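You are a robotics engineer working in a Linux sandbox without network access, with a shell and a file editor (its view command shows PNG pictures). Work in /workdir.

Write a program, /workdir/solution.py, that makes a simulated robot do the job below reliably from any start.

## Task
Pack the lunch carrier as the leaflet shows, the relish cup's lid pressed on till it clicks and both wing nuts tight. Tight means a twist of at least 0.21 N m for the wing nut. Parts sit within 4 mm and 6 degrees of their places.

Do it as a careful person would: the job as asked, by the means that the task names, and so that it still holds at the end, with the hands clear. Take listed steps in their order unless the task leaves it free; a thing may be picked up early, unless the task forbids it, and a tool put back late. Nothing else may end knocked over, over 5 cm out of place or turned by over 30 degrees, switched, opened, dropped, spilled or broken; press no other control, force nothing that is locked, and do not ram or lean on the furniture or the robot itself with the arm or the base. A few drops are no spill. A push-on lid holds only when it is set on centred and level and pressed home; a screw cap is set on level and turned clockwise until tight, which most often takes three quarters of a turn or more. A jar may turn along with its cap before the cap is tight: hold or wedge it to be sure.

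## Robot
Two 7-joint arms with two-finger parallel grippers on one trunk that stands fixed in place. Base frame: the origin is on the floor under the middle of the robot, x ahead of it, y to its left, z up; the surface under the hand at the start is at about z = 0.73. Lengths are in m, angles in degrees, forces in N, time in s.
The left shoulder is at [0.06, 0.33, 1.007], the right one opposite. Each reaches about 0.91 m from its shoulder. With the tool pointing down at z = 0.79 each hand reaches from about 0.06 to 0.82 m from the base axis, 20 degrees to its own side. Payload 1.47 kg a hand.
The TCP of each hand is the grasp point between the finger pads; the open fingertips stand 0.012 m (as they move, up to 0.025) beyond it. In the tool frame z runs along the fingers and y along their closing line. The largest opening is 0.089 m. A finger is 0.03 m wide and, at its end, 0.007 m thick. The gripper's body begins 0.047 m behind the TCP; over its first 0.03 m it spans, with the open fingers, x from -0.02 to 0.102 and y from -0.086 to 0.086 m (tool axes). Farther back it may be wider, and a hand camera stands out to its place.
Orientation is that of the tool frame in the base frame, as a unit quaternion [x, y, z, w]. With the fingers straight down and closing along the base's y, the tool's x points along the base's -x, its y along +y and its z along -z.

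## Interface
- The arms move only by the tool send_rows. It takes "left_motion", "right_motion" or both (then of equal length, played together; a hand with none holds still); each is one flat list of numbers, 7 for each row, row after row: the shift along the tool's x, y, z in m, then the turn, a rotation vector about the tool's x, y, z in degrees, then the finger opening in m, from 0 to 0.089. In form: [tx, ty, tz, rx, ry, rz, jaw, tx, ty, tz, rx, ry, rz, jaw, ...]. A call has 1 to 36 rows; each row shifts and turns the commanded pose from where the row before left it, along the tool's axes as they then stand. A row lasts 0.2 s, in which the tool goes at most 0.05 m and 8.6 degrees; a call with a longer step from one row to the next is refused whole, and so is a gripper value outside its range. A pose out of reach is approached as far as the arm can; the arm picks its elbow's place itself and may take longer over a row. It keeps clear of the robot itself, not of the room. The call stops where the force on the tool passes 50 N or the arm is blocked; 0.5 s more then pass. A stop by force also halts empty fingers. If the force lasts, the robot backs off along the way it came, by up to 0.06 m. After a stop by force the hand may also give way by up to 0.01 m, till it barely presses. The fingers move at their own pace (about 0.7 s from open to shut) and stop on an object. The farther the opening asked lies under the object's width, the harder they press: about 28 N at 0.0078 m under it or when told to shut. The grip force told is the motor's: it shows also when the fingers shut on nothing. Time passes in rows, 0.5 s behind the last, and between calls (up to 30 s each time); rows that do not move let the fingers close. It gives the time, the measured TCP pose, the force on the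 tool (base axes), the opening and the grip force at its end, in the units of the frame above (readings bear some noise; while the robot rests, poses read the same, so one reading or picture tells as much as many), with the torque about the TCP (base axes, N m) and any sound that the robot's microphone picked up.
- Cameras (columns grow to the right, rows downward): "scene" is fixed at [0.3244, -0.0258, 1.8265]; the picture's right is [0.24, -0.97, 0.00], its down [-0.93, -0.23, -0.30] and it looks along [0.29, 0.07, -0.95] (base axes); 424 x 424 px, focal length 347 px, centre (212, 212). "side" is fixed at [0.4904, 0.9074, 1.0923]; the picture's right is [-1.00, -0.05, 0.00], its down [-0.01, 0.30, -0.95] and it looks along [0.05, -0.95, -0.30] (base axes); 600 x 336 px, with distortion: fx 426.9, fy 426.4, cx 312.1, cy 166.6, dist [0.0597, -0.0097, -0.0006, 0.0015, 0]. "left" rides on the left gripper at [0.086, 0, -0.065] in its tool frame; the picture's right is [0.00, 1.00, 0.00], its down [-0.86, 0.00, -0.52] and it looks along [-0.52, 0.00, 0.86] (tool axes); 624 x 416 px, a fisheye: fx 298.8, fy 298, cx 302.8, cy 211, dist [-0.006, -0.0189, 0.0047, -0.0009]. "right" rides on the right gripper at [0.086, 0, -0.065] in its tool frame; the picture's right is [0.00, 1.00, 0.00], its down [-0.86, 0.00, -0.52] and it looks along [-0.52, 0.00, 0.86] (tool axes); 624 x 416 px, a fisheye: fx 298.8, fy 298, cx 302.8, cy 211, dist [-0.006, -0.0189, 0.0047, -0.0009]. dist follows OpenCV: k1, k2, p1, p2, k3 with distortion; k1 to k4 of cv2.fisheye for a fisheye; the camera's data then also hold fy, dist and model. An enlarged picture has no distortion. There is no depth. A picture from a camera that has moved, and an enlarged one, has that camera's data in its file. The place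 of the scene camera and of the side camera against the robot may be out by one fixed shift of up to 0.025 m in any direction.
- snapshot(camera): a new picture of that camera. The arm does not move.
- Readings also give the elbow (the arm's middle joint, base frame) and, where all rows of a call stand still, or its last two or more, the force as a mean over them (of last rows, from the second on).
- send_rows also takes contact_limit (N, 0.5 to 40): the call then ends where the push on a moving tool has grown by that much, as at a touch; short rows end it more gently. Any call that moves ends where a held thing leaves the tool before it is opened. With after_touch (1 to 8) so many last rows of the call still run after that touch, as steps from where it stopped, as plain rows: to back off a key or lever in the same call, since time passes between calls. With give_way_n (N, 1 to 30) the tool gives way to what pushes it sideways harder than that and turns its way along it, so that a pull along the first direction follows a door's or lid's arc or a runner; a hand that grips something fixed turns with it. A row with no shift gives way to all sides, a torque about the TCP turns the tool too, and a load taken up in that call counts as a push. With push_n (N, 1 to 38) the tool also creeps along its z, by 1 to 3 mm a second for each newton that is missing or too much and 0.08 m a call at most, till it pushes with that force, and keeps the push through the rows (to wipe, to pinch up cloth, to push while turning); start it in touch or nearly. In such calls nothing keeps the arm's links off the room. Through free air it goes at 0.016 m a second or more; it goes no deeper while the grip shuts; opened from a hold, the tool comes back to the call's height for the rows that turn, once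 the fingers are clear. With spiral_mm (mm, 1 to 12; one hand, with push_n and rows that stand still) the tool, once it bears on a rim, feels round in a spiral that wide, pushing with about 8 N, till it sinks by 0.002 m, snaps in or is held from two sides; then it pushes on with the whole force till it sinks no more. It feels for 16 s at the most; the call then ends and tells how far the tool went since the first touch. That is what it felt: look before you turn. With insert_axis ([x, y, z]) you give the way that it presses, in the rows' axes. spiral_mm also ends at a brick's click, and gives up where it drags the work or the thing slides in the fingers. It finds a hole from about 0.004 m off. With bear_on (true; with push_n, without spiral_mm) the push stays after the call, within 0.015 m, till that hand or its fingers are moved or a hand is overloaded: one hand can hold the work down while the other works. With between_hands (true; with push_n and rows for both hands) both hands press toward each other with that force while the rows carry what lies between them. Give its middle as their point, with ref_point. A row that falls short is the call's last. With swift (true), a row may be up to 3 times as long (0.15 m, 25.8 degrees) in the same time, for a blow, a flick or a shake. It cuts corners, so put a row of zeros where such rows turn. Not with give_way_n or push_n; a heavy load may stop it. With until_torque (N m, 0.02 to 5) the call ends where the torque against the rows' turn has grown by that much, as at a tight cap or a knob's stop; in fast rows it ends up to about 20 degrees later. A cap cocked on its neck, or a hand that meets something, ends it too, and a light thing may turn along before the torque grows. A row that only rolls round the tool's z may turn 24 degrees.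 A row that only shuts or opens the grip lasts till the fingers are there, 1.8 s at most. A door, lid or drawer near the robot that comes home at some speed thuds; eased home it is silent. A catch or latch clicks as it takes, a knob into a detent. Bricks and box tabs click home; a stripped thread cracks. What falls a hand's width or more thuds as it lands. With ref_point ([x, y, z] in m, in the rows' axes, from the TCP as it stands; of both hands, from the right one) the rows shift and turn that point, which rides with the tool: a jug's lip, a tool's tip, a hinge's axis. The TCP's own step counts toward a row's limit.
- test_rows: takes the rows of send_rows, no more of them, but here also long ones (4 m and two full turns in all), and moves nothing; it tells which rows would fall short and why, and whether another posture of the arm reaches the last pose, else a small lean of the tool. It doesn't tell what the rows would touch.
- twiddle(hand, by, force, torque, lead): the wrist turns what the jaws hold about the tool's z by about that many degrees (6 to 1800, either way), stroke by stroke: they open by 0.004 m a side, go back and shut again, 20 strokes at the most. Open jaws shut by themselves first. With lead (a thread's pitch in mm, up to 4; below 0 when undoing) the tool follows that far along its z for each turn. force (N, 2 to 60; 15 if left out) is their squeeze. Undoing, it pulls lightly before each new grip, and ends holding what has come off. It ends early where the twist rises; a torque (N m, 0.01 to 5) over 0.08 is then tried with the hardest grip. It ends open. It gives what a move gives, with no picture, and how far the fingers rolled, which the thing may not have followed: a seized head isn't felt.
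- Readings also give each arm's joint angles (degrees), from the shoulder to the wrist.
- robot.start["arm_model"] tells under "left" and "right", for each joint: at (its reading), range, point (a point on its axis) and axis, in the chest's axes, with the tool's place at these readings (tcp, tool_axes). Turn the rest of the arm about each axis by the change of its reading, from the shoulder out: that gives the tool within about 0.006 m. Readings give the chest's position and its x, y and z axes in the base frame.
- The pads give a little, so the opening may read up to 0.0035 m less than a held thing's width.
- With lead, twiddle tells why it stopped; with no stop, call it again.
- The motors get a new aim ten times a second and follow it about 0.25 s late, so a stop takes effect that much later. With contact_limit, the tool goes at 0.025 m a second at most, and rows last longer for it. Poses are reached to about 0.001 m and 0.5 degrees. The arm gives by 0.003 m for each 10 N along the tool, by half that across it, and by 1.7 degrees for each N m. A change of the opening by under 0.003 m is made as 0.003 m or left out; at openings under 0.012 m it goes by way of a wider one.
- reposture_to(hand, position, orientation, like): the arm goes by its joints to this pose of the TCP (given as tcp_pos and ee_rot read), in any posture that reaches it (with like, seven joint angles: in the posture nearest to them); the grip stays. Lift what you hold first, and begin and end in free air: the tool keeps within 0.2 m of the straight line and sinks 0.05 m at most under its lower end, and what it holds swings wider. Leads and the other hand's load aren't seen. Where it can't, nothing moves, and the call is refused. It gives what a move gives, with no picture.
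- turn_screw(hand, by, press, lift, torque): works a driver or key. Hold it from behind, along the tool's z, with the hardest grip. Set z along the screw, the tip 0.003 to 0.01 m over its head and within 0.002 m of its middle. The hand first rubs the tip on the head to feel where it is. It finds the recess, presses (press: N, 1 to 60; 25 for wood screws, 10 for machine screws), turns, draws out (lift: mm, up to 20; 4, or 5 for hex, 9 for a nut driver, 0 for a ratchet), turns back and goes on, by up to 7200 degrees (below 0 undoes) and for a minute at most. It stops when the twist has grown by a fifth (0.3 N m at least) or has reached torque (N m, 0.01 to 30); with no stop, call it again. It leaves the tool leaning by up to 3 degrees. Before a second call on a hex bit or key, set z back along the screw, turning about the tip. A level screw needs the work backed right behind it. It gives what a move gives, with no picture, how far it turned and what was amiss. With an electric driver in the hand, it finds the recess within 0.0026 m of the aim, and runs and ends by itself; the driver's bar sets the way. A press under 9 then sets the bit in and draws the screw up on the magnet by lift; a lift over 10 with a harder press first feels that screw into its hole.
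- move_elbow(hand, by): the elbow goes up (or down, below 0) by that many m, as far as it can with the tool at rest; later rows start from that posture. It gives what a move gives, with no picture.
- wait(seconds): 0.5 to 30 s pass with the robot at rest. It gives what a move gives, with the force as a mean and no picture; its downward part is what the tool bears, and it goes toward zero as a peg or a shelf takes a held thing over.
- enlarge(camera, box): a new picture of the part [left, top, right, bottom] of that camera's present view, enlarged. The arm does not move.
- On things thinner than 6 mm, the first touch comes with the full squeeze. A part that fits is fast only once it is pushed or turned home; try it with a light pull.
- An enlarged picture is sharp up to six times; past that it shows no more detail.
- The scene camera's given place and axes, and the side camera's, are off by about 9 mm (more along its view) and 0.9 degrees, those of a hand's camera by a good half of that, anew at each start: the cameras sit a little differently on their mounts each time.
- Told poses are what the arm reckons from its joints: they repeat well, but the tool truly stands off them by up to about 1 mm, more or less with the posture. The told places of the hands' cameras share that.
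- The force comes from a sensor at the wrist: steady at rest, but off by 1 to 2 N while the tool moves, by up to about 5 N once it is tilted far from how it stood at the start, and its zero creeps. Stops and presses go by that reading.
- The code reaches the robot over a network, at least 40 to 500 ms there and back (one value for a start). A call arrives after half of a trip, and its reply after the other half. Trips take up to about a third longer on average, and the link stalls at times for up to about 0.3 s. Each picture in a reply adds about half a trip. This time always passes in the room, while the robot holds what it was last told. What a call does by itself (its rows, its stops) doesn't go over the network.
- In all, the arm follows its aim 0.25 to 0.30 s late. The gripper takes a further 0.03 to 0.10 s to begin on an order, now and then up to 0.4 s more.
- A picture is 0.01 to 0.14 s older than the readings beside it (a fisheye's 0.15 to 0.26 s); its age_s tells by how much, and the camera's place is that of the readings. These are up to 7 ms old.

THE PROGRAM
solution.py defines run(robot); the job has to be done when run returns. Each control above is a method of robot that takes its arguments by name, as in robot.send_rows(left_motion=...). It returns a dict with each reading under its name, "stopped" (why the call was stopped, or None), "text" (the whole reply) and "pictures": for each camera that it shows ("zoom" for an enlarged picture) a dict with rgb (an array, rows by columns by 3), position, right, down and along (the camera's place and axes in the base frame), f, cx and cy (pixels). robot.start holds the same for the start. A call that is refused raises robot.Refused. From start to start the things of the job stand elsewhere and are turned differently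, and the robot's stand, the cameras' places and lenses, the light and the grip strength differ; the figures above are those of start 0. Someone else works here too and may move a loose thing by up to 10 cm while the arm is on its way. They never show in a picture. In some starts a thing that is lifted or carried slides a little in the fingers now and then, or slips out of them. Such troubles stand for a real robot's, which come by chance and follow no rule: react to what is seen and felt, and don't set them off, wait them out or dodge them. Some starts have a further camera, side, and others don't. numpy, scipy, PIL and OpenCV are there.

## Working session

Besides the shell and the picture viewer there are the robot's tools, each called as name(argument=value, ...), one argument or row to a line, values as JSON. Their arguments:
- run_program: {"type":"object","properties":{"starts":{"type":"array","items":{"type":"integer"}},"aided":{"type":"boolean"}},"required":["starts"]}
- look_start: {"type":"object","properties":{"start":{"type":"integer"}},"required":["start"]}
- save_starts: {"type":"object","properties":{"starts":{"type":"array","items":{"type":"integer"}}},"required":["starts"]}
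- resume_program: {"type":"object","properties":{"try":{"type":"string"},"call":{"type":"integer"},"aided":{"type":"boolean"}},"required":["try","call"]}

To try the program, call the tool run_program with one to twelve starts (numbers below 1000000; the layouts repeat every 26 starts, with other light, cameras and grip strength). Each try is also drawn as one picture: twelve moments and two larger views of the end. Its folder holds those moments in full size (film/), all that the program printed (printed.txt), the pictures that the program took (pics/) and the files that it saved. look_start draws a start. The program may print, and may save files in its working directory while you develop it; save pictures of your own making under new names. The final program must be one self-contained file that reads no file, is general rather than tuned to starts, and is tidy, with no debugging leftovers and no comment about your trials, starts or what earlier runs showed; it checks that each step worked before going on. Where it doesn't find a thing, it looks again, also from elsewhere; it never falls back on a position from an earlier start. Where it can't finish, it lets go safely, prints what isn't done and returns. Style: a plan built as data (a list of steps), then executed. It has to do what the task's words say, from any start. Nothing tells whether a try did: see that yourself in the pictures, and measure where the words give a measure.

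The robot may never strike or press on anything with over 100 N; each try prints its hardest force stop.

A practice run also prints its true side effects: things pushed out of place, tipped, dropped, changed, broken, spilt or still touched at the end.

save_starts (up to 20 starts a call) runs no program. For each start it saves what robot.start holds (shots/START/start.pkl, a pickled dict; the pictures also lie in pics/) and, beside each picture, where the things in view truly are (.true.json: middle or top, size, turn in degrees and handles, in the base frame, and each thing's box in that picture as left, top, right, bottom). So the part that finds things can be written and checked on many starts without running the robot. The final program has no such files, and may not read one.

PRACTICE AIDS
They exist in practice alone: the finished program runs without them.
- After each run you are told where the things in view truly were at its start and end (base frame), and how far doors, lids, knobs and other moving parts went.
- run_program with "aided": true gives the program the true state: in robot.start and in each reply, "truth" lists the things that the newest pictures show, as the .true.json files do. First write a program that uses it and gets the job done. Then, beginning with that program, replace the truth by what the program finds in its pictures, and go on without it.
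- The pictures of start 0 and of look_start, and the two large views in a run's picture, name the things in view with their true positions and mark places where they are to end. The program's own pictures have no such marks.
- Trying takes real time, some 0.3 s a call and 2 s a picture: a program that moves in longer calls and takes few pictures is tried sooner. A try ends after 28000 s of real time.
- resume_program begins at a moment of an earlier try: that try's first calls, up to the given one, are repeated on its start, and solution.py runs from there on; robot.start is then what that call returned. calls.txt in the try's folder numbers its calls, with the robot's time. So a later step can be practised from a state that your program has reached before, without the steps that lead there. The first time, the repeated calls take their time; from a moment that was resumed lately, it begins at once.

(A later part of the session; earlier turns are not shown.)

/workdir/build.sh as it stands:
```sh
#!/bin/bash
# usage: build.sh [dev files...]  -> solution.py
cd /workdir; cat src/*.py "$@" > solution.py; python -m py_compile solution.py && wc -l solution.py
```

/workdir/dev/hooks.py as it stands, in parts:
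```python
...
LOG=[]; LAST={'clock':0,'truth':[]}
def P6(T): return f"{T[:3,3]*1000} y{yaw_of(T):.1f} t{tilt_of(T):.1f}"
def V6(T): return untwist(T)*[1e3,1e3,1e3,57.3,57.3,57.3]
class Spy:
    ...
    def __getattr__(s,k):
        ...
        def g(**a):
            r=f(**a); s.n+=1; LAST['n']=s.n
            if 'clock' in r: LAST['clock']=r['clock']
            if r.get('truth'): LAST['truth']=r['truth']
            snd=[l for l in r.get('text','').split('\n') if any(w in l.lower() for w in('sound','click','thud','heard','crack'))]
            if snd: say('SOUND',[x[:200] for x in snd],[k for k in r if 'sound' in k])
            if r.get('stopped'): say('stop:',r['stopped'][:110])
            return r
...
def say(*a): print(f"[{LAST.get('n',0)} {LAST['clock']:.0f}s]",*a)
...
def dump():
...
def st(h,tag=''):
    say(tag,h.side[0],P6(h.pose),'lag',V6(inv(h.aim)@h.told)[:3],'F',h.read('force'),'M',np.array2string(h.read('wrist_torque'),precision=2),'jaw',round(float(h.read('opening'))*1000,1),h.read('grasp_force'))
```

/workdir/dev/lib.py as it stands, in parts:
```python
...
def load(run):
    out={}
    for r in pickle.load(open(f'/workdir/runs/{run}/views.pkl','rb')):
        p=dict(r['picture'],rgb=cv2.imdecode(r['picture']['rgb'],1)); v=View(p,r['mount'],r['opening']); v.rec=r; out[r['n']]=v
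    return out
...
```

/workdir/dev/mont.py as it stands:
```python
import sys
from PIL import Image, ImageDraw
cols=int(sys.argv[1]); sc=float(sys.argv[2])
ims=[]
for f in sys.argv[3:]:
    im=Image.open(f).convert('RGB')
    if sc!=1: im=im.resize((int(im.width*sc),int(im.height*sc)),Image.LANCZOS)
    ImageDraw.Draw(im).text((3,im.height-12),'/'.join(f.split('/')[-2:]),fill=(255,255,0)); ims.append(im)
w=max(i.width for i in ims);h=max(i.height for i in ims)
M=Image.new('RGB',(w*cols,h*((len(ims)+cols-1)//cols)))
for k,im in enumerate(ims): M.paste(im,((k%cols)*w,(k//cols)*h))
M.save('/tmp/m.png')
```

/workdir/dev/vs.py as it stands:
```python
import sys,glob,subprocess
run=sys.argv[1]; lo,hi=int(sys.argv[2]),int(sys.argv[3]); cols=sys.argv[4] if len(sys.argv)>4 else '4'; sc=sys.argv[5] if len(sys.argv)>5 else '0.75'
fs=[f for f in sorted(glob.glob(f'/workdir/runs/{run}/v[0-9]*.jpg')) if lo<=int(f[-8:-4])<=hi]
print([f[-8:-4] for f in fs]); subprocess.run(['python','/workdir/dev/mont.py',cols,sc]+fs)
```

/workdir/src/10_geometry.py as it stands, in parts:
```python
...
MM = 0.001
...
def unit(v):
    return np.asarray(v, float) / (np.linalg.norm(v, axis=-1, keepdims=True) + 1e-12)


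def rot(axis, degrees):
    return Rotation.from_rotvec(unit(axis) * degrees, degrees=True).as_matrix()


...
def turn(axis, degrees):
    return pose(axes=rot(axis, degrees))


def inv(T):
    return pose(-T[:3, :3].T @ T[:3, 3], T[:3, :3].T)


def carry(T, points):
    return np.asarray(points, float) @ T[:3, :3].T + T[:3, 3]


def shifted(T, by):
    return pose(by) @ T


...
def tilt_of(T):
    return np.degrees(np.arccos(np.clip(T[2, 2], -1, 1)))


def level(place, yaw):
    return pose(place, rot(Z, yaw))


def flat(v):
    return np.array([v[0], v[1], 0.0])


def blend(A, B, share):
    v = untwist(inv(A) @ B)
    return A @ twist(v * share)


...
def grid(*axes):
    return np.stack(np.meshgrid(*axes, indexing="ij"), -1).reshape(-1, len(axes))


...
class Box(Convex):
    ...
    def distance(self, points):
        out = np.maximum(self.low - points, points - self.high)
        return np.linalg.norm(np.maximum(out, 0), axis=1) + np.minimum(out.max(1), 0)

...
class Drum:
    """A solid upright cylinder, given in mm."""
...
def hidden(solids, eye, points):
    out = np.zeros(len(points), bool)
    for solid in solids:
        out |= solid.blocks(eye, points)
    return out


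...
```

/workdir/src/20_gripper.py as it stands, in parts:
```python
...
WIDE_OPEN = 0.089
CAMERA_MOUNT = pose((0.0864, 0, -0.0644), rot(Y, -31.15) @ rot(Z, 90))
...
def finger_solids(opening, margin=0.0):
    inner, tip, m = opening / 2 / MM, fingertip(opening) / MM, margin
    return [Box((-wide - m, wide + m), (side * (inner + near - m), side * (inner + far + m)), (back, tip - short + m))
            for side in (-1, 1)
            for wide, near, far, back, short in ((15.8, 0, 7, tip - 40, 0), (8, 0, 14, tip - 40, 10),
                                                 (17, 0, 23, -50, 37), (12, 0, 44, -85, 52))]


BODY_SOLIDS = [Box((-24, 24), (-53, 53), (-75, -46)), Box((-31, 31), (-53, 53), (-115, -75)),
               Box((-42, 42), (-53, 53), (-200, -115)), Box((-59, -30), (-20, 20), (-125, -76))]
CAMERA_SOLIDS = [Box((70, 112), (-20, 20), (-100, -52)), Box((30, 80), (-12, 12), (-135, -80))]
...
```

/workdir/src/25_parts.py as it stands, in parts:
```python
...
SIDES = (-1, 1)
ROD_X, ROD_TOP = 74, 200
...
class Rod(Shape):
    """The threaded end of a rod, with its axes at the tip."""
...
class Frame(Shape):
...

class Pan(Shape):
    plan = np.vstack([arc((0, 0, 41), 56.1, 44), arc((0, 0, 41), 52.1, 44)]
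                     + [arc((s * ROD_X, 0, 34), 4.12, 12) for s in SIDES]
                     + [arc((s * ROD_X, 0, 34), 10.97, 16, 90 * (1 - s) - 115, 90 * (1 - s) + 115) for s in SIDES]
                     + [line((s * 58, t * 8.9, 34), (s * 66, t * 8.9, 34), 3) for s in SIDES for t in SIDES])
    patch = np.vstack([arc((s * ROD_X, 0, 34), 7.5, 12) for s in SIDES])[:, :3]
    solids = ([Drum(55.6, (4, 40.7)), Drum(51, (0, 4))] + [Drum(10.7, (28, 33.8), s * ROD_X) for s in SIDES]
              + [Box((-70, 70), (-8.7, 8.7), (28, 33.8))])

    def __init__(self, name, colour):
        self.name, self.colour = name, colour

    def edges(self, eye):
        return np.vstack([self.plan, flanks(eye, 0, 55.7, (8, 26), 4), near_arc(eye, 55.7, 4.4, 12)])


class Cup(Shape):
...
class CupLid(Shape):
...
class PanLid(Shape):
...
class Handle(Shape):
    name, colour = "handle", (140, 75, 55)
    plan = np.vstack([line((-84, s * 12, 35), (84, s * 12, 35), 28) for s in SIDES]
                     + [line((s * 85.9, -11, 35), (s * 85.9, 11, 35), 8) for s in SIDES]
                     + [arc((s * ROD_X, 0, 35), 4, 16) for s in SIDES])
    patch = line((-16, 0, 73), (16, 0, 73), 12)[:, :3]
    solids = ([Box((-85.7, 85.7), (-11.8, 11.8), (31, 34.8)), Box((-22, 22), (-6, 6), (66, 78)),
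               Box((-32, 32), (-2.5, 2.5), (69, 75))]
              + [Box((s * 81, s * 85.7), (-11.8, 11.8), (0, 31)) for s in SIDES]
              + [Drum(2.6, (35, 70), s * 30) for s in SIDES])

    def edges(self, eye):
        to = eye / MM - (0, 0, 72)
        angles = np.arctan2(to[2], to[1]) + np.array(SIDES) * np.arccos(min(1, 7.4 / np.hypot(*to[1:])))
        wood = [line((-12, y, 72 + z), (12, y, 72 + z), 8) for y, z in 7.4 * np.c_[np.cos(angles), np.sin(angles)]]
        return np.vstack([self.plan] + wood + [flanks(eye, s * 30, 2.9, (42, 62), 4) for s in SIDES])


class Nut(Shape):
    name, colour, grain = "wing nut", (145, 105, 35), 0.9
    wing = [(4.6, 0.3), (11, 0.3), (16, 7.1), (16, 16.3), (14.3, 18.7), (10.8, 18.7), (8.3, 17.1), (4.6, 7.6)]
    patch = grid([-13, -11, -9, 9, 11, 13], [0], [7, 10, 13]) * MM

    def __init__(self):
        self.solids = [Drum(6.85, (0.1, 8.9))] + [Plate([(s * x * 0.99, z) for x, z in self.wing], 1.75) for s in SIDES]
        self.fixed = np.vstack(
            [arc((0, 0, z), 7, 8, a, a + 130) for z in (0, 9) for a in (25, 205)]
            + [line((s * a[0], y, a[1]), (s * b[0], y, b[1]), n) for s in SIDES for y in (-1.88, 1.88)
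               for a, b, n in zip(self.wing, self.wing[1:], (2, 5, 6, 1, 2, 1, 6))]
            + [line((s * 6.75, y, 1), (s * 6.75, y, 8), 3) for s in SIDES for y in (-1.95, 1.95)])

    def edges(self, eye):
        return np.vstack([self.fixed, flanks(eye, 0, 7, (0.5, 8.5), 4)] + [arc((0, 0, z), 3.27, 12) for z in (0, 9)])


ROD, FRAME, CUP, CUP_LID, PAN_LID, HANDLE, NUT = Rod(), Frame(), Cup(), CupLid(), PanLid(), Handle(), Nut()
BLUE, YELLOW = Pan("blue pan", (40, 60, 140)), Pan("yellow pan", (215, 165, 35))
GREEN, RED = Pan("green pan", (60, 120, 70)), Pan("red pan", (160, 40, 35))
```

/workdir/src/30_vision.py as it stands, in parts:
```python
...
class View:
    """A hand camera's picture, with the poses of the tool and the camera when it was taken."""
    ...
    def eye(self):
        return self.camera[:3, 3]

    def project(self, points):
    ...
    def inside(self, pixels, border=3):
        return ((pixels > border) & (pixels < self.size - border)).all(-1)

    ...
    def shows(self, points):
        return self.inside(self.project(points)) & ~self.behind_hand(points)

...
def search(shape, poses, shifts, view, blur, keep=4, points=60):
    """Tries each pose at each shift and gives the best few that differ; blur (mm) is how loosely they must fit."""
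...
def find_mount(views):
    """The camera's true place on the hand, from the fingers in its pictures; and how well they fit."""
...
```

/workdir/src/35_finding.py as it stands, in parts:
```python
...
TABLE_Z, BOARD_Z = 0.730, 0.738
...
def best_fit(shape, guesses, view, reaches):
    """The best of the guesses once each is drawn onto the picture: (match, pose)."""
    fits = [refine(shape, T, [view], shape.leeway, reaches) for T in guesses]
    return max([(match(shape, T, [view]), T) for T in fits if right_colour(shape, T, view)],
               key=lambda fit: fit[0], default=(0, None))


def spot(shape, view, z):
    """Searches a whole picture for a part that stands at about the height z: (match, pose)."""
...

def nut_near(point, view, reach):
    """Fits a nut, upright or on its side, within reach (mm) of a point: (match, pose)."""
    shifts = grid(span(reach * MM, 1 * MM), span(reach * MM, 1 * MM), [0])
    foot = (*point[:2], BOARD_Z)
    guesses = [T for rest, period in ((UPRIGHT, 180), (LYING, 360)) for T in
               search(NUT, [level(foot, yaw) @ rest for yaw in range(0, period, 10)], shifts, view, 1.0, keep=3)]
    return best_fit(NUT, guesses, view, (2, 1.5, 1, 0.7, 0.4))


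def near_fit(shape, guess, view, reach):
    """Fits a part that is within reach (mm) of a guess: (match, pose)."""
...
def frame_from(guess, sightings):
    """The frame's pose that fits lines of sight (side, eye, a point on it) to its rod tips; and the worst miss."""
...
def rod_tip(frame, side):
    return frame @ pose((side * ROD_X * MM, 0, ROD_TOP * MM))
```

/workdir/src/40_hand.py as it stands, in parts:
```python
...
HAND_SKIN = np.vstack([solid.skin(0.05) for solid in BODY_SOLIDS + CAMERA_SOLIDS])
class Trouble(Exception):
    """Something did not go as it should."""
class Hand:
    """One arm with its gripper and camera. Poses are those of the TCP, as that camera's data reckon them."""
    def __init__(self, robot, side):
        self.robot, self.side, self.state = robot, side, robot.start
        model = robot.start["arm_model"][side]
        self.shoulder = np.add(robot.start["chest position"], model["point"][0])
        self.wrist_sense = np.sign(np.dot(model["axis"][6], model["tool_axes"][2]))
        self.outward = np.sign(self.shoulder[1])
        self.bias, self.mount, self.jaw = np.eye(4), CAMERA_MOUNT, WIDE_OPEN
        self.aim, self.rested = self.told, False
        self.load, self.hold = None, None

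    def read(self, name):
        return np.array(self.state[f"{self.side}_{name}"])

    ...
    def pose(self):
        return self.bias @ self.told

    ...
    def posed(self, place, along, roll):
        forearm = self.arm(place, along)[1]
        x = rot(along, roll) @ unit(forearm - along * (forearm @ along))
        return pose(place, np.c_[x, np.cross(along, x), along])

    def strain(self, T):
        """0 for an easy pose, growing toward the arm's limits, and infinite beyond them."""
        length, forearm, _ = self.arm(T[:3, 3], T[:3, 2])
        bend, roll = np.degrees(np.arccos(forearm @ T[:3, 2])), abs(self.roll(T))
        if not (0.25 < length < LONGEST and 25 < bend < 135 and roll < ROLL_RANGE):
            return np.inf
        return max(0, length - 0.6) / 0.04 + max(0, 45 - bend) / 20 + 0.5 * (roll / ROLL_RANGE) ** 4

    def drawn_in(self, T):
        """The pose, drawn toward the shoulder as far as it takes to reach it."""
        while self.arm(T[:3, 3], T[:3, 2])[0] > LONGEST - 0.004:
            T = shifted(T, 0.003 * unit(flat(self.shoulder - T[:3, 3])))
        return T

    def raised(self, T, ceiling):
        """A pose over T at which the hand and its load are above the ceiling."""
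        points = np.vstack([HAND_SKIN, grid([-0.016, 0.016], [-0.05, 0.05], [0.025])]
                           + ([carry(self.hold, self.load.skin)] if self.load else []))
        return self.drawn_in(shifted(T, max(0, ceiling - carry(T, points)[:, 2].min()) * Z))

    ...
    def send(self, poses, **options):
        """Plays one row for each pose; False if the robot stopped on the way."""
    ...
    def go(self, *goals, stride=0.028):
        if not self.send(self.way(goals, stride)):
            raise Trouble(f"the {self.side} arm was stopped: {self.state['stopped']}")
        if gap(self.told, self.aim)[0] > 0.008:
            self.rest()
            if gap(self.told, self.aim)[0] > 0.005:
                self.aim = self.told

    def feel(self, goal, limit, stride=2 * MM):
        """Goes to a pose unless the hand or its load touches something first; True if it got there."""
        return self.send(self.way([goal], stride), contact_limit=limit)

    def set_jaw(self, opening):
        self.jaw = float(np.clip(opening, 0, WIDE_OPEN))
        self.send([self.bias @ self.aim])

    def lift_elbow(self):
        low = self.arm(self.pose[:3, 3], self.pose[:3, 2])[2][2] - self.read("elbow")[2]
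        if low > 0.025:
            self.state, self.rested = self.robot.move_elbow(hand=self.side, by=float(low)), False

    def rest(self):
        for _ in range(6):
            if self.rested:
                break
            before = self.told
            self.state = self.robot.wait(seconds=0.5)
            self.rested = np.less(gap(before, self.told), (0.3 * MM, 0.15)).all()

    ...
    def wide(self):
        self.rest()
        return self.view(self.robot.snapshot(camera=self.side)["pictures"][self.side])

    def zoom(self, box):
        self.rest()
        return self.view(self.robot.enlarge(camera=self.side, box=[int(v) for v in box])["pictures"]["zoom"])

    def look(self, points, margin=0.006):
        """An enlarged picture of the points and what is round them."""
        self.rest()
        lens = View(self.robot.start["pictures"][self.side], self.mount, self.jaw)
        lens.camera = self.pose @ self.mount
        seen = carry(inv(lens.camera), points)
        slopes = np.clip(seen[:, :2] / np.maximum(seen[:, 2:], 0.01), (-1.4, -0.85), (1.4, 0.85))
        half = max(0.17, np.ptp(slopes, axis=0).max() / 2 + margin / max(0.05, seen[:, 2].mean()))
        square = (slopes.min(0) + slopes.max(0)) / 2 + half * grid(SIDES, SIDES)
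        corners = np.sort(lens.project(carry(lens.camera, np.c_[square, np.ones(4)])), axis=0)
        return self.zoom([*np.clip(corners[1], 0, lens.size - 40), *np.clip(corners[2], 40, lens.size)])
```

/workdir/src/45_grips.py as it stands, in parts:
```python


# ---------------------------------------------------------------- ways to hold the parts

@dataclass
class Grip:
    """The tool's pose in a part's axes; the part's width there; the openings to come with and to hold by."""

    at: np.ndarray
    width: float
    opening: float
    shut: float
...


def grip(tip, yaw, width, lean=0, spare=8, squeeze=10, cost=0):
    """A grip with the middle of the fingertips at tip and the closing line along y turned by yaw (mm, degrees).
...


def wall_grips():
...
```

View /tmp/m.png

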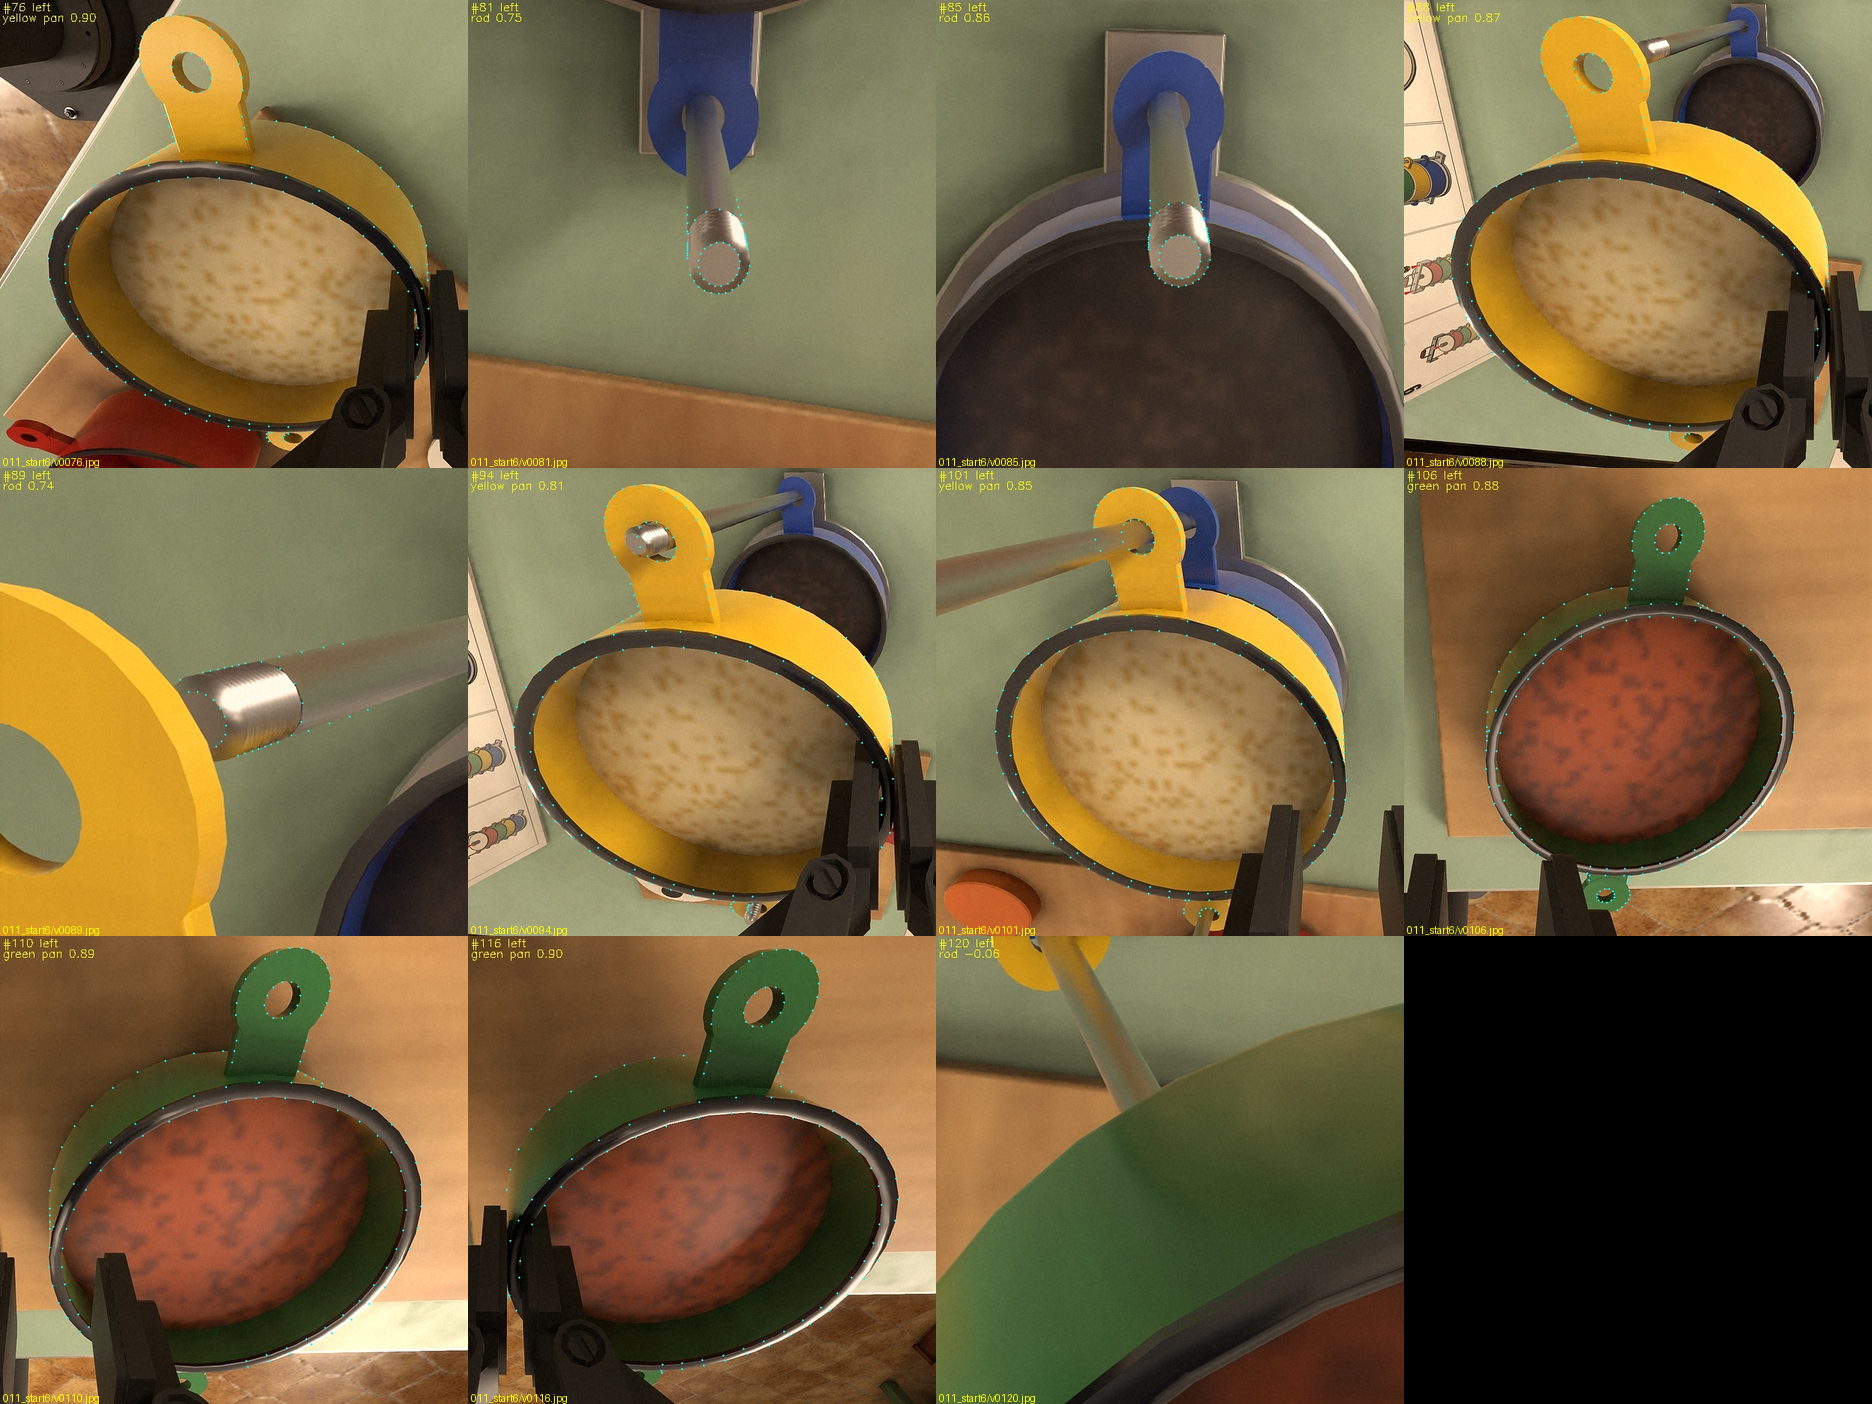

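```bash
cd /workdir && python - <<'EOF'
import re
p='src/25_parts.py'; s=open(p).read()
s=s.replace('''    name, colour, grain = "wing nut", (145, 105, 35), 0.9''','''    colour, grain = (145, 105, 35), 0.9''')
s=s.replace('''    def __init__(self):
        self.solids = [Drum(6.85''','''    def __init__(self, name):
        self.name = name
        self.solids = [Drum(6.85''')
s=s.replace('''ROD, FRAME, CUP, CUP_LID, PAN_LID, HANDLE, NUT = Rod(), Frame(), Cup(), CupLid(), PanLid(), Handle(), Nut()''','''ROD, FRAME, CUP, CUP_LID, PAN_LID, HANDLE = Rod(), Frame(), Cup(), CupLid(), PanLid(), Handle()
NUTS = [Nut("first wing nut"), Nut("second wing nut")]''')
open(p,'w').write(s)
p='src/35_finding.py'; s=open(p).read()
s=s.replace("def nut_near(point, view, reach):","def nut_near(nut, point, view, reach):").replace("search(NUT,","search(nut,").replace("best_fit(NUT,","best_fit(nut,")
open(p,'w').write(s)
p='src/40_hand.py'; s=open(p).read()
s=s.replace('''    def set_jaw(self, opening):''','''    def line_up(self, goal, tolerance):
        """Comes down to a pose, making up for the friction in the joints; gives the pose that it had to ask for."""
        asked, marks = goal, carry(self.hold, self.load.skin) if self.load else np.zeros((1, 3))
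        for _ in range(5):
            self.go(shifted(asked, 6 * MM * Z), asked, stride=4 * MM)
            self.rest()
            if np.linalg.norm((carry(goal, marks) - carry(self.pose, marks))[:, :2], axis=1).max() < tolerance:
                break
            asked = asked @ blend(np.eye(4), inv(self.pose) @ goal, 0.8)
        return asked

    def set_jaw(self, opening):''')
s=s.replace('''    def look(self, points, margin=0.006):
        """An enlarged picture of the points and what is round them."""
        self.rest()
        lens = View(self.robot.start["pictures"][self.side], self.mount, self.jaw)
        lens.camera = self.pose @ self.mount
''','''    def lens(self, T):
        """What the camera would take in with the tool at T."""
        self.blank.tool, self.blank.camera, self.blank.opening = T, T @ self.mount, float(self.read("opening"))
        return self.blank

    def sees(self, T, points):
        lens, clear = self.lens(T), True
        if self.load:
            back = inv(T @ self.hold)
            clear = ~hidden(self.load.solids, carry(back, lens.eye), carry(back, points))
        return lens.shows(points) & lens.inside(lens.project(points), 40) & clear

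    def look(self, points, margin=0.006):
        """An enlarged picture of the points and what is round them."""
        self.rest()
        lens = self.lens(self.pose)
''')
s=s.replace('''        self.load, self.hold = None, None

    def read''','''        self.load, self.hold = None, None
        self.blank = View(robot.start["pictures"][side], CAMERA_MOUNT, WIDE_OPEN)

    def read''')
open(p,'w').write(s)
EOF
cat >> src/45_grips.py <<'EOF'


def round_grips(height, width, spare, squeeze):
    return [grip((0, 0, height + 16 * np.sin(np.radians(abs(lean)))), yaw, width, lean, spare, squeeze)
            for yaw in range(0, 360, 20) for lean in (0, -8, 8, -16, 16)]


def handle_grips():
    return [grip((0, 0, 60), yaw, 14.8, lean, spare=10) for yaw in (0, 180) for lean in (0, -10, 10, -20, 20, 30)] + [
        Grip(pose((0, 0, 72 * MM)) @ turn(X, roll) @ pose((0, 0, -72 * MM)) @ g.at, g.width, g.opening, g.shut, abs(roll) / 15)
        for g in [grip((0, 0, 60), yaw, 14.8, 0, spare=10) for yaw in (0, 180)] for roll in (-10, 10, -20, 20)]
EOF
cat > src/50_job.py <<'EOF'


# ---------------------------------------------------------------- the job

LOOSE_PARTS = [FRAME, BLUE, YELLOW, GREEN, RED, HANDLE, PAN_LID, CUP, CUP_LID]
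SURVEY_SPOTS = [(0.62, 0.29), (0.62, 0.08), (0.62, 0.48), (0.52, 0.18), (0.52, 0.40), (0.68, 0.20)]


class Job:
    """places holds the pose of each part that is known; packed lists the parts that ride on the frame."""

    def __init__(self, robot):
        self.robot = robot
        self.hands = [Hand(robot, "left"), Hand(robot, "right")]
        self.places = {}
        self.packed = []
        self.busy = None

    # Moving about.

    @property
    def ceiling(self):
        return TABLE_Z + (0.255 if HANDLE in self.packed else 0.222)

    def travel(self, hand, goal):
        if self.busy not in (None, hand):
            self.park(self.busy)
        self.busy = hand
        hand.go(hand.raised(hand.pose, self.ceiling), hand.raised(goal, self.ceiling))
        hand.lift_elbow()
        hand.go(goal)

    def park(self, hand):
        self.busy = hand
        self.travel(hand, hand.posed(np.array([0.42, 0.48 * hand.outward, 1.03]), -Z, 0))
        self.busy = None

    def obstacles(self, without=()):
        return np.vstack([np.zeros((0, 3))] + [carry(T, part.skin) for part, T in self.places.items()
                                               if part not in without])

    def effort(self, hand, T, opening, obstacles, rise):
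        """How awkward it is for the hand to come down to T from that much higher."""
        cost = max(hand.strain(T), hand.strain(shifted(T, rise * Z)))
        if np.isfinite(cost):
            near = obstacles[np.linalg.norm(obstacles[:, :2] - T[:2, 3], axis=1) < 0.2]
            points = carry(inv(T), np.vstack([near - h * Z for h in (0, 0.015, 0.04, 0.08)] + [[(9, 9, 9)]]))
            room = min(s.distance(points).min() for s in finger_solids(opening) + BODY_SOLIDS + CAMERA_SOLIDS)
            cost += np.inf if room < 2 * MM else max(0, 1 - room / 0.02) ** 2 * 4
            cost += max(0, carry(T, HAND_SKIN)[:, 0].max() - max(0.8, T[0, 3] + 0.04)) / 0.015
        return cost

    def best_goal(self, hand, hold, opening, goals, obstacles, rise):
        """Of the poses where a held part may go, the one that suits the hand best: (effort, its index)."""
        return min((self.effort(hand, goal @ inv(hold), opening, obstacles, rise), k) for k, goal in enumerate(goals))

    def choose(self, part, grips, goals, rise):
        """The hand and the grip that take the part from its place to one of the goals with least effort."""
        obstacles, at = self.obstacles(without=[part]), self.places[part]
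        options = [(g.cost + self.effort(hand, at @ g.at, g.opening, obstacles, 0.03), hand, g)
                   for hand in self.hands for g in grips]
        least, choice, placing = np.inf, None, {}
        for cost, hand, g in sorted(options, key=lambda option: option[0]):
            if cost >= least:
                break
            key = hand, g.cost if not part.period else id(g), round(g.at[2, 0], 2)
            if key not in placing:
                placing[key] = self.best_goal(hand, inv(g.at), g.opening, goals, obstacles, rise)[0]
            if cost + placing[key] < least:
                least, choice = cost + placing[key], (hand, g)
        if choice is None:
            raise Trouble(f"there is no free way to take the {part.name}")
        return choice

    # Looking.

    def calibrate(self):
        for hand in self.hands:
            for y in (0.32, 0.2, 0.42, 0.26):
                hand.jaw = 0.05
                self.travel(hand, hand.posed(np.array([0.52, y * hand.outward, 1.0]), -Z, 0))
                hand.mount, quality = find_mount([hand.zoom([180, 190, 430, 416])])
                if quality > 0.8:
                    break
            else:
                raise Trouble(f"the {hand.side} camera does not show its fingers clearly")
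            self.survey(hand, SURVEY_SPOTS[0])

    def survey(self, hand, spot_):
        hand.jaw = WIDE_OPEN
        self.travel(hand, pose((spot_[0], 0.03 + spot_[1] * hand.outward, 1.0), rot(Y, -20) @ rot(X, 180)))
        self.take_stock(hand.wide())

    def take_stock(self, view):
        for part in LOOSE_PARTS:
            if part not in self.places:
                score, T = spot(part, view, TABLE_Z if part is FRAME else BOARD_Z)
                if score > (0.45 if part is FRAME else 0.6) and abs(T[1, 3] - view.eye[1]) < 0.36 and all(
                        np.linalg.norm((T - other)[:2, 3]) > 0.04 for other in self.places.values()):
                    self.places[part] = T

    def locate(self, part):
        for spot_ in SURVEY_SPOTS:
            for hand in self.hands:
                if part not in self.places:
                    self.survey(hand, spot_)
        if part not in self.places:
            raise Trouble(f"the {part.name} is nowhere to be seen")
        return self.places[part]

    def look(self, hand, points, margin=0.006):
        view = hand.look(points, margin)
        view.screens += [(part, self.places[part]) for part in self.packed]
        return view

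    def sight(self, hand, part, reach):
        """Measures a part from close by; reach (mm) is how far off it may be."""
        guess = self.places[part]
        score, T = near_fit(part, guess, self.look(hand, carry(guess, part.skin), reach * MM), reach)
        if score < 0.55:
            raise Trouble(f"the {part.name} is no longer where it was")
        self.places[part] = T
        return T

    def check_hold(self, hand):
        view = hand.look(carry(hand.pose @ hand.hold, hand.load.skin))
        score, T = near_fit(hand.load, view.tool @ hand.hold, view, 3)
        if score < 0.5:
            raise Trouble(f"the {hand.load.name} is not in the fingers as it was")
        hand.hold = inv(view.tool) @ T

    def vantage(self, hand, point, like):
        """A pose above everything, turned much as like is, from which the camera looks steeply down on a point."""
        options, around = [], point + 0.01 * grid(SIDES, SIDES, (-1, 0))
        for yaw, ahead in itertools.product((0, -30, 30, -60, 60, -100, 100, -140, 140, 180), (0.062, 0.09, 0.12)):
            T = like @ pose(axes=like[:3, :3].T @ rot(Z, yaw) @ like[:3, :3])
            T = hand.raised(shifted(T, flat(point - carry(T, (ahead, 0, 0)))), self.ceiling)
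            if hand.sees(T, around).all():
                slant = np.linalg.norm(unit(hand.lens(T).eye - point)[:2])
                options.append((hand.strain(T) / 3 + 2 * slant + abs(yaw) / 90, len(options), T))
        if not options or not np.isfinite(min(options)[0]):
            raise Trouble(f"the {hand.side} hand finds no place to look from")
        return min(options)[2]

    def sight_rod(self, hand, side, reach):
        tip = rod_tip(self.places[FRAME], side)
        view = self.look(hand, carry(tip, [(0, 0, 0), (0, 0, -0.02)]), (reach + 6) * MM)
        score, T = near_fit(ROD, tip, view, reach)
        if score < 0.45:
            raise Trouble("a rod is not where it was")
        return side, view.eye, T[:3, 3]

    def move_carrier(self, frame):
        by = frame @ inv(self.places[FRAME])
        for part in [FRAME] + self.packed:
            self.places[part] = by @ self.places[part]

    def fit_frame(self, sightings):
        frame, miss = frame_from(self.places[FRAME], sightings)
        if miss > 0.8 * MM:
            raise Trouble("the rods do not stand where they should")
        self.move_carrier(frame)

    def find_rods(self, hand, over):
        """Measures the frame by its rod tips, with the hand turned much as at the pose over."""
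        sightings = []
        for side in sorted(SIDES, key=lambda s: carry(inv(over), rod_tip(self.places[FRAME], s)[:3, 3])[0]):
            self.travel(hand, self.vantage(hand, rod_tip(self.places[FRAME], side)[:3, 3], over))
            sightings.append(self.sight_rod(hand, side, 7))
        self.fit_frame(sightings)
        return sightings

    # Handling.

    def fetch(self, part, grips, goals, rise):
        """Takes up a part so that it can go to one of the goals; gives the hand and the index of that goal."""
        self.locate(part)
        hand, g = self.choose(part, grips, goals, rise)
        hand.jaw = g.opening
        self.travel(hand, hand.drawn_in(shifted(self.places[part] @ g.at, 0.09 * Z)))
        hand.go(shifted(self.sight(hand, part, 12) @ g.at, 0.03 * Z))
        at = self.sight(hand, part, 3)
        hand.go(shifted(at @ g.at, 0.03 * Z))
        if not hand.feel(at @ g.at, 5, stride=4 * MM):
            raise Trouble(f"the fingers met something on their way round the {part.name}")
        hand.set_jaw(g.shut)
        hand.load, hand.hold, hand.grip = part, inv(hand.pose) @ self.places.pop(part), g
        hand.go(shifted(hand.pose, 0.025 * Z), stride=8 * MM)
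        self.check_hold(hand)
        return hand, self.best_goal(hand, hand.hold, g.opening, goals, self.obstacles(), rise)[1]

    def let_go(self, hand):
        """Opens the fingers and draws them off the part."""
        part, self.places[hand.load] = hand.load, hand.pose @ hand.hold
        hand.set_jaw(hand.grip.opening)
        hand.load = None
        hand.go(hand.drawn_in(shifted(hand.pose, 0.04 * Z)), stride=0.012)
        return part

    def check_seat(self, hand, part, seat, sunk=0.0):
        self.sight(hand, part, 3)
        off = inv(seat) @ self.places[part]
        if np.linalg.norm(off[:2, 3]) > 3 * MM or not -3 * MM < off[2, 3] < 3 * MM + sunk or tilt_of(off) > 4:
            raise Trouble(f"the {part.name} does not sit as it should")
        self.packed.append(part)

    # The steps.

    def thread_on(self, part, grips, height):
        """Lowers a part over both rods till its foot is that high (mm) on the frame."""
        seats = [level(height * MM * Z, yaw) for yaw in (0, 180)]
        entry = (ROD_TOP - part.holes - height) * MM

        def tool(rise):
            return shifted(self.places[FRAME] @ seats[k], rise * Z) @ inv(hand.hold)

        hand, k = self.fetch(part, grips, [self.locate(FRAME) @ seat for seat in seats], entry + 0.025)
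        sightings = self.find_rods(hand, tool(entry))
        self.travel(hand, hand.drawn_in(tool(entry + 0.036)))
        hand.go(tool(entry + 0.025))
        self.check_hold(hand)
        self.fit_frame(sightings + [self.sight_rod(hand, sightings[-1][0], 2)])
        asked = hand.line_up(tool(entry + 0.005), 0.7 * MM)
        if not hand.feel(shifted(asked, -0.013 * Z), 3, stride=1 * MM):
            raise Trouble(f"the {part.name} does not go over the rods")
        hand.feel(shifted(asked, -(entry + 0.012) * Z), 5, stride=4 * MM)
        self.let_go(hand)
        self.check_seat(hand, part, self.places[FRAME] @ seats[k])

    def set_on(self, part, grips, support, height, sunk=0):
        """Sets a round part on the middle of another, with its foot that much (mm) higher than the other's."""
        def seat():
            return level(self.places[support][:3, 3] + height * MM * Z, 20 * k)

        def tool(rise):
            return shifted(seat(), rise * Z) @ inv(hand.hold)

        goals = [level(self.places[support][:3, 3] + height * MM * Z, yaw) for yaw in range(0, 360, 20)]
        hand, k = self.fetch(part, grips, goals, 0.04)
        self.travel(hand, hand.drawn_in(tool(0.07)))
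        self.sight(hand, support, 8)
        hand.go(tool(0.04), tool(0.025))
        self.check_hold(hand)
        self.sight(hand, support, 2)
        asked = hand.line_up(tool(0.012), 0.4 * MM)
        hand.feel(shifted(asked, -0.02 * Z), 3, stride=1 * MM)
        self.let_go(hand)
        self.check_seat(hand, part, seat(), sunk * MM)

    def press_home(self, part):
        """Presses on the middle of a lid with the shut fingertips, harder and harder till it clicks."""
        obstacles, top = self.obstacles(without=[part]), carry(self.places[part], (0, 0, 12 * MM))
        presses = [grip((0, 0, 0), yaw, 0).at for yaw in range(0, 360, 20)]
        _, _, hand, press = min((self.effort(hand, shifted(press, top), 0, obstacles, 0.03), id(press) + hand.outward, hand, press)
                                for hand in self.hands for press in presses)
        hand.jaw = 0.0
        self.travel(hand, hand.drawn_in(shifted(press, top + 0.03 * Z)))
        top = carry(self.sight(hand, part, 5), (0, 0, 12 * MM))
        asked = hand.line_up(shifted(press, top + 0.005 * Z), 0.7 * MM)
        hand.feel(shifted(asked, -0.02 * Z), 3, stride=1 * MM)
        return hand
EOF
python - <<'EOF'
p='/workdir/src/25_parts.py'; s=open(p).read()
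s=s.replace('''class Pan(Shape):
''','''class Pan(Shape):
    holes = 28
''').replace('''    name, colour = "handle", (140, 75, 55)''','''    name, colour, holes = "handle", (140, 75, 55), 31''')
open(p,'w').write(s)
EOF
cat >> dev/hooks.py <<'EOF'

def trace(cls,name,after):
    f=getattr(cls,name)
    def g(self,*a,**k):
        r=f(self,*a,**k); after(self,r,*a,**k); return r
    setattr(cls,name,g)
def tr(name):
    c=[t for t in LAST['truth'] if t['name'].startswith(name) or name.endswith(t['name'])]
    return [(np.round(np.array(t['centre'])*1000,1).tolist(),t.get('yaw'),t.get('tilt')) for t in c]
trace(Job,'check_hold',lambda j,r,h: say('hold vs plan',V6(h.grip.at@h.hold),f"q{LOG[-1]['fits'].get(h.load.name,[0])[0]:.2f}",'jaw',round(float(h.read('opening'))*1000,1),h.read('grasp_force')))
trace(Job,'choose',lambda j,r,part,*a: say('==',part.name,r[0].side,'grip',P6(r[1].at),'at',P6(j.places[part])))
trace(Job,'fit_frame',lambda j,r,S: say('frame',P6(j.places[FRAME]),'miss %.2f'%(frame_from(j.places[FRAME],S)[1]*1000)))
trace(Job,'sight',lambda j,r,h,part,reach: say('sight',part.name,P6(r),f"q{LOG[-1]['fits'].get(part.name,[0])[0]:.2f}"))
trace(Hand,'line_up',lambda h,r,goal,tol: say('lined',(h.pose-goal)[:3,3]*1000,'asked',(r-goal)[:3,3]*1000))
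trace(Hand,'feel',lambda h,r,*a,**k: say('feel',r,'load' if h.load else 'tool',P6(h.pose@h.hold if h.load else h.pose),'F',h.read('force')))
import base64,zlib
def checkpoint(job,tag):
    names={p:p.name for p in LOOSE_PARTS+NUTS}
    d=dict(places={names[p]:T for p,T in job.places.items()},packed=[names[p] for p in job.packed],busy=job.busy and job.busy.side,
           hands=[{k:v for k,v in vars(h).items() if k in('state','bias','mount','jaw','aim','hold')}|dict(load=h.load and h.load.name,grip=getattr(h,'grip',None) and vars(h.grip)) for h in job.hands],
           start={k:v for k,v in job.robot.start.items() if k not in('pictures','truth')},
           pics={s:dict(job.robot.start['pictures'][s]) for s in('left','right')},n=LAST['n'])
    for h in d['hands']: h['state']={k:v for k,v in h['state'].items() if k not in('pictures','truth')}
    for s in d['pics']: d['pics'][s]['rgb']=d['pics'][s]['rgb']*0
    open(f"ck_{LAST['n']}.txt",'w').write("CK='"+base64.b64encode(zlib.compress(pickle.dumps(d))).decode()+"'\n"); say('checkpoint',tag,LAST['n'])
def restore(robot):
    d=pickle.loads(zlib.decompress(base64.b64decode(CK))); parts={p.name:p for p in LOOSE_PARTS+NUTS}
    robot=Spy(robot); robot.start=dict(d['start'],pictures=d['pics']); robot.n=LAST['n']=d['n']; job=Job(robot)
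    job.places={parts[n]:T for n,T in d['places'].items()}; job.packed=[parts[n] for n in d['packed']]
    for h,v in zip(job.hands,d['hands']):
        vars(h).update(v); h.load=parts.get(v['load']); h.grip=v['grip'] and Grip(**v['grip'])
        if h.side==d['busy']: job.busy=h
    return job
EOF
sed -i "s/say('stop:',r\['stopped'\]\[:110\])/say('stop:',r['stopped'][:110]) if 'as much as was asked' not in r['stopped'] else 0/" dev/hooks.py
cat > dev/x3.py <<'EOF'


def run(robot):
    robot=Spy(robot); job=Job(robot)
    try:
        job.calibrate()
        for k,pan in enumerate([BLUE,YELLOW,GREEN,RED]):
            job.thread_on(pan,wall_grips(),6+38*k); say('truth',tr(pan.name)); checkpoint(job,pan.name)
        job.set_on(CUP,round_grips(8,46,4,3),RED,4.7); say('truth',tr('relish cup')); checkpoint(job,'cup')
        job.set_on(CUP_LID,round_grips(3,53,4,3),CUP,17,6); say('truth',tr('relish cup')); checkpoint(job,'cuplid')
        hand=job.press_home(CUP_LID); st(hand,'touch')
        for i in range(14):
            hand.send([shifted(hand.bias@hand.aim,-1*MM*Z)]); hand.rest(); st(hand,'press')
        hand.go(shifted(hand.pose,.03*Z)); job.sight(hand,CUP_LID,4); say('truth',tr('relish cup')); checkpoint(job,'pressed')
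        job.set_on(PAN_LID,round_grips(11,24.8,8,10),RED,37); say('truth',tr('pan lid')); checkpoint(job,'panlid')
        job.thread_on(HANDLE,handle_grips(),153); say('truth',tr('handle')); checkpoint(job,'handle')
        job.park(job.busy)
    except Trouble as e: say('TROUBLE',e)
    finally: dump()
EOF
./build.sh dev/hooks.py dev/x3.py
```

```text
1294 solution.py
```

run_program(
  starts=[6],
  aided=true,
)

```text
start 6: the program ran to its end; ended at 374 s after 225 calls; force stops 0; side effects: lc cup is still touched; picture: runs/012_start6/film.png
truly, at the start (base frame, m): carrier frame middle [0.59, 0.013, 0.83], turned -83.0 degrees; blue lunch pan middle [0.588, -0.349, 0.759], turned 91.0 degrees; yellow lunch pan middle [0.51, 0.429, 0.759], turned 137.0 degrees; green lunch pan middle [0.53, -0.188, 0.759], turned 178.0 degrees; red lunch pan middle [0.56, 0.23, 0.759], turned 0.0 degrees; relish cup middle [0.77, 0.29, 0.75], turned -90.0 degrees; lunch pan lid middle [0.733, 0.385, 0.751], turned -90.0 degrees; carrier handle middle [0.735, -0.21, 0.778], turned -90.0 degrees; relish cup lid middle [0.735, 0.188, 0.744], turned -90.0 degrees; wing nut middle [0.649, -0.225, 0.745], turned -40.0 degrees; wing nut middle [0.76, -0.365, 0.747], turned -90.0 degrees; parts board middle [0.63, 0.305, 0.734], turned -90.0 degrees
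truly, at the end (base frame, m): carrier frame middle [0.59, 0.013, 0.83], turned -83.0 degrees; blue lunch pan middle [0.59, 0.013, 0.757], turned -83.0 degrees; yellow lunch pan middle [0.59, 0.013, 0.795], turned -82.0 degrees; green lunch pan middle [0.591, 0.013, 0.833], turned -83.0 degrees; red lunch pan middle [0.59, 0.013, 0.871], turned -82.0 degrees; relish cup middle [0.59, 0.011, 0.937], turned 29.0 degrees; lunch pan lid middle [0.733, 0.385, 0.751], turned -90.0 degrees; carrier handle middle [0.735, -0.21, 0.778], turned -90.0 degrees; relish cup lid middle [0.735, 0.188, 0.744], turned -90.0 degrees; wing nut middle [0.648, -0.224, 0.745], turned -40.0 degrees; wing nut middle [0.76, -0.365, 0.747], turned -90.0 degrees; parts board middle [0.63, -0.265, 0.734], turned -90.0 degrees; parts board middle [0.63, 0.305, 0.734], turned -90.0 degrees; lunch carrier leaflet middle [0.958, 0.14, 0.863], turned -98.0 degrees
oad [590.2  12.1 894.3] y-83.2 t0.1 F [ 0.5 -0.2 -2.4]
[105 192s] feel False load [590.2  12.2 774.3] y-82.6 t0.3 F [ 0.7  0.  -1.9]
[110 198s] sight yellow pan [590.2  12.2 774.5] y-82.7 t0.3 q0.87
[110 198s] truth []
[110 198s] checkpoint yellow pan 110
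[110 198s] == green pan left grip [ 0.  54.  53.1] y-0.0 t180.0 at [ 531.7 -187.9  738. ] y-2.2 t0.7
[114 206s] sight green pan [ 531.6 -188.3  738.4] y-2.3 t0.7 q0.88
[118 210s] sight green pan [ 530.8 -188.5  738.2] y-2.3 t0.6 q0.88
[120 214s] feel True tool [ 532.  -133.3  790.4] y-2.5 t179.6 F [ 0.3  0.2 -0.1]
[124 218s] hold vs plan [ 0.1  0.8  0.4  0.3 -0.2 -0.2] q0.90 jaw 5.5 25.1
[132 230s] frame [591.4  13.2 730. ] y97.3 t0.0 miss 0.02
[137 235s] hold vs plan [ 0.2  1.   0.1  0.6 -0.2 -0.2] q0.87 jaw 5.5 25.1
[138 235s] frame [591.3  13.2 730.5] y97.3 t0.0 miss 0.05
[143 243s] lined [ 0.2 -0.2 -0.3] asked [ 0.9 -0.4  1. ]
[144 246s] feel True load [591.3  13.2 894. ] y97.3 t0.3 F [ 0.3  0.2 -2.6]
[145 251s] feel False load [592.4  13.  813. ] y97.3 t0.5 F [ 0.3  0.  -1.7]
[150 256s] sight green pan [591.8  13.2 812.9] y97.2 t0.5 q0.80
[150 256s] truth []
[150 256s] checkpoint green pan 150
[150 256s] == red pan left grip [ -0.  -54.   53.1] y-0.0 t180.0 at [562.3 230.4 738.5] y0.2 t1.2
[155 266s] sight red pan [561.8 229.5 738.1] y-0.3 t0.6 q0.88
[158 269s] sight red pan [561.2 229.4 738.2] y-0.4 t0.4 q0.91
[160 273s] feel True tool [560.7 174.3 790.8] y-0.2 t179.3 F [ 0.5 -0.2  0. ]
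[164 277s] hold vs plan [-0.1 -0.9  0.4 -0.1 -0.1 -0.8] q0.88 jaw 5.5 25.3
[172 289s] frame [590.7  12.9 730.5] y97.3 t0.0 miss 0.00
[177 294s] hold vs plan [-0.2 -1.1  0.  -0.4  0.1 -0.6] q0.88 jaw 5.5 25.5
[178 294s] frame [590.6  13.  729.9] y97.2 t0.0 miss 0.05
[196 317s] lined [ 0.5 -0.5  0.4] asked [-0.4 -0.4 -0.1]
[197 321s] feel True load [591.2  12.8 893.9] y-82.5 t0.1 F [ 0.4  0.1 -0.9]
[198 324s] feel False load [591.7  12.8 850.2] y-82.6 t0.3 F [0.1 0.2 0.4]
[203 329s] sight red pan [591.2  12.  850.4] y-82.6 t0.4 q0.85
[203 329s] truth []
[203 329s] checkpoint red pan 203
[203 329s] == relish cup left grip [-4.8  4.  34.2] y140.0 t164.0 at [772.7 289.2 737.1] y-0.0 t1.0
[209 345s] sight relish cup [770.2 290.2 737.4] y0.0 t0.4 q0.96
[213 350s] sight relish cup [770.3 289.9 737.3] y0.0 t0.4 q0.93
[215 353s] feel True tool [764.8 292.5 770.5] y139.9 t164.5 F [ 0.1 -0.4  0.2]
[220 359s] hold vs plan [ 0.2 -0.1  0.8 -0.  -0.3 -0. ] q0.75 jaw 45.5 17.1
[225 374s] TROUBLE the red pan is no longer where it was
```

```bash
cd /workdir && python dev/vs.py 012_start6 195 230 3 0.9; sed -n 1,400p runs/012_start6/calls.txt | tail -50 | cut -c1-150
```

```text
['0203', '0209', '0213', '0220', '0225']
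176 293.5 s wait
177 293.7 s enlarge
178 294.0 s enlarge
179 296.1 s send_rows
180 297.3 s wait
181 298.5 s wait
182 299.9 s send_rows
183 301.1 s wait
184 302.3 s wait
185 303.4 s wait
186 304.6 s wait
187 305.8 s wait
188 307.0 s wait
189 308.4 s send_rows
190 309.6 s wait
191 310.8 s wait
192 312.2 s send_rows
193 313.4 s wait
194 314.9 s send_rows
195 316.0 s wait
196 317.2 s wait
197 320.7 s send_rows
198 324.0 s send_rows
199 325.3 s send_rows
200 326.8 s send_rows
201 328.0 s wait
202 329.1 s wait
203 329.3 s enlarge
204 338.8 s send_rows
205 341.4 s send_rows
206 343.1 s send_rows
207 344.3 s wait
208 345.4 s wait
209 345.6 s enlarge
210 347.1 s send_rows
211 348.3 s wait
212 349.5 s wait
213 349.6 s enlarge
214 350.8 s send_rows
215 353.1 s send_rows
216 354.8 s send_rows
217 356.3 s send_rows
218 357.5 s wait
219 358.6 s wait
220 358.8 s enlarge
221 367.3 s send_rows
222 372.0 s send_rows
223 373.0 s send_rows
224 374.2 s wait
225 374.3 s enlarge
```

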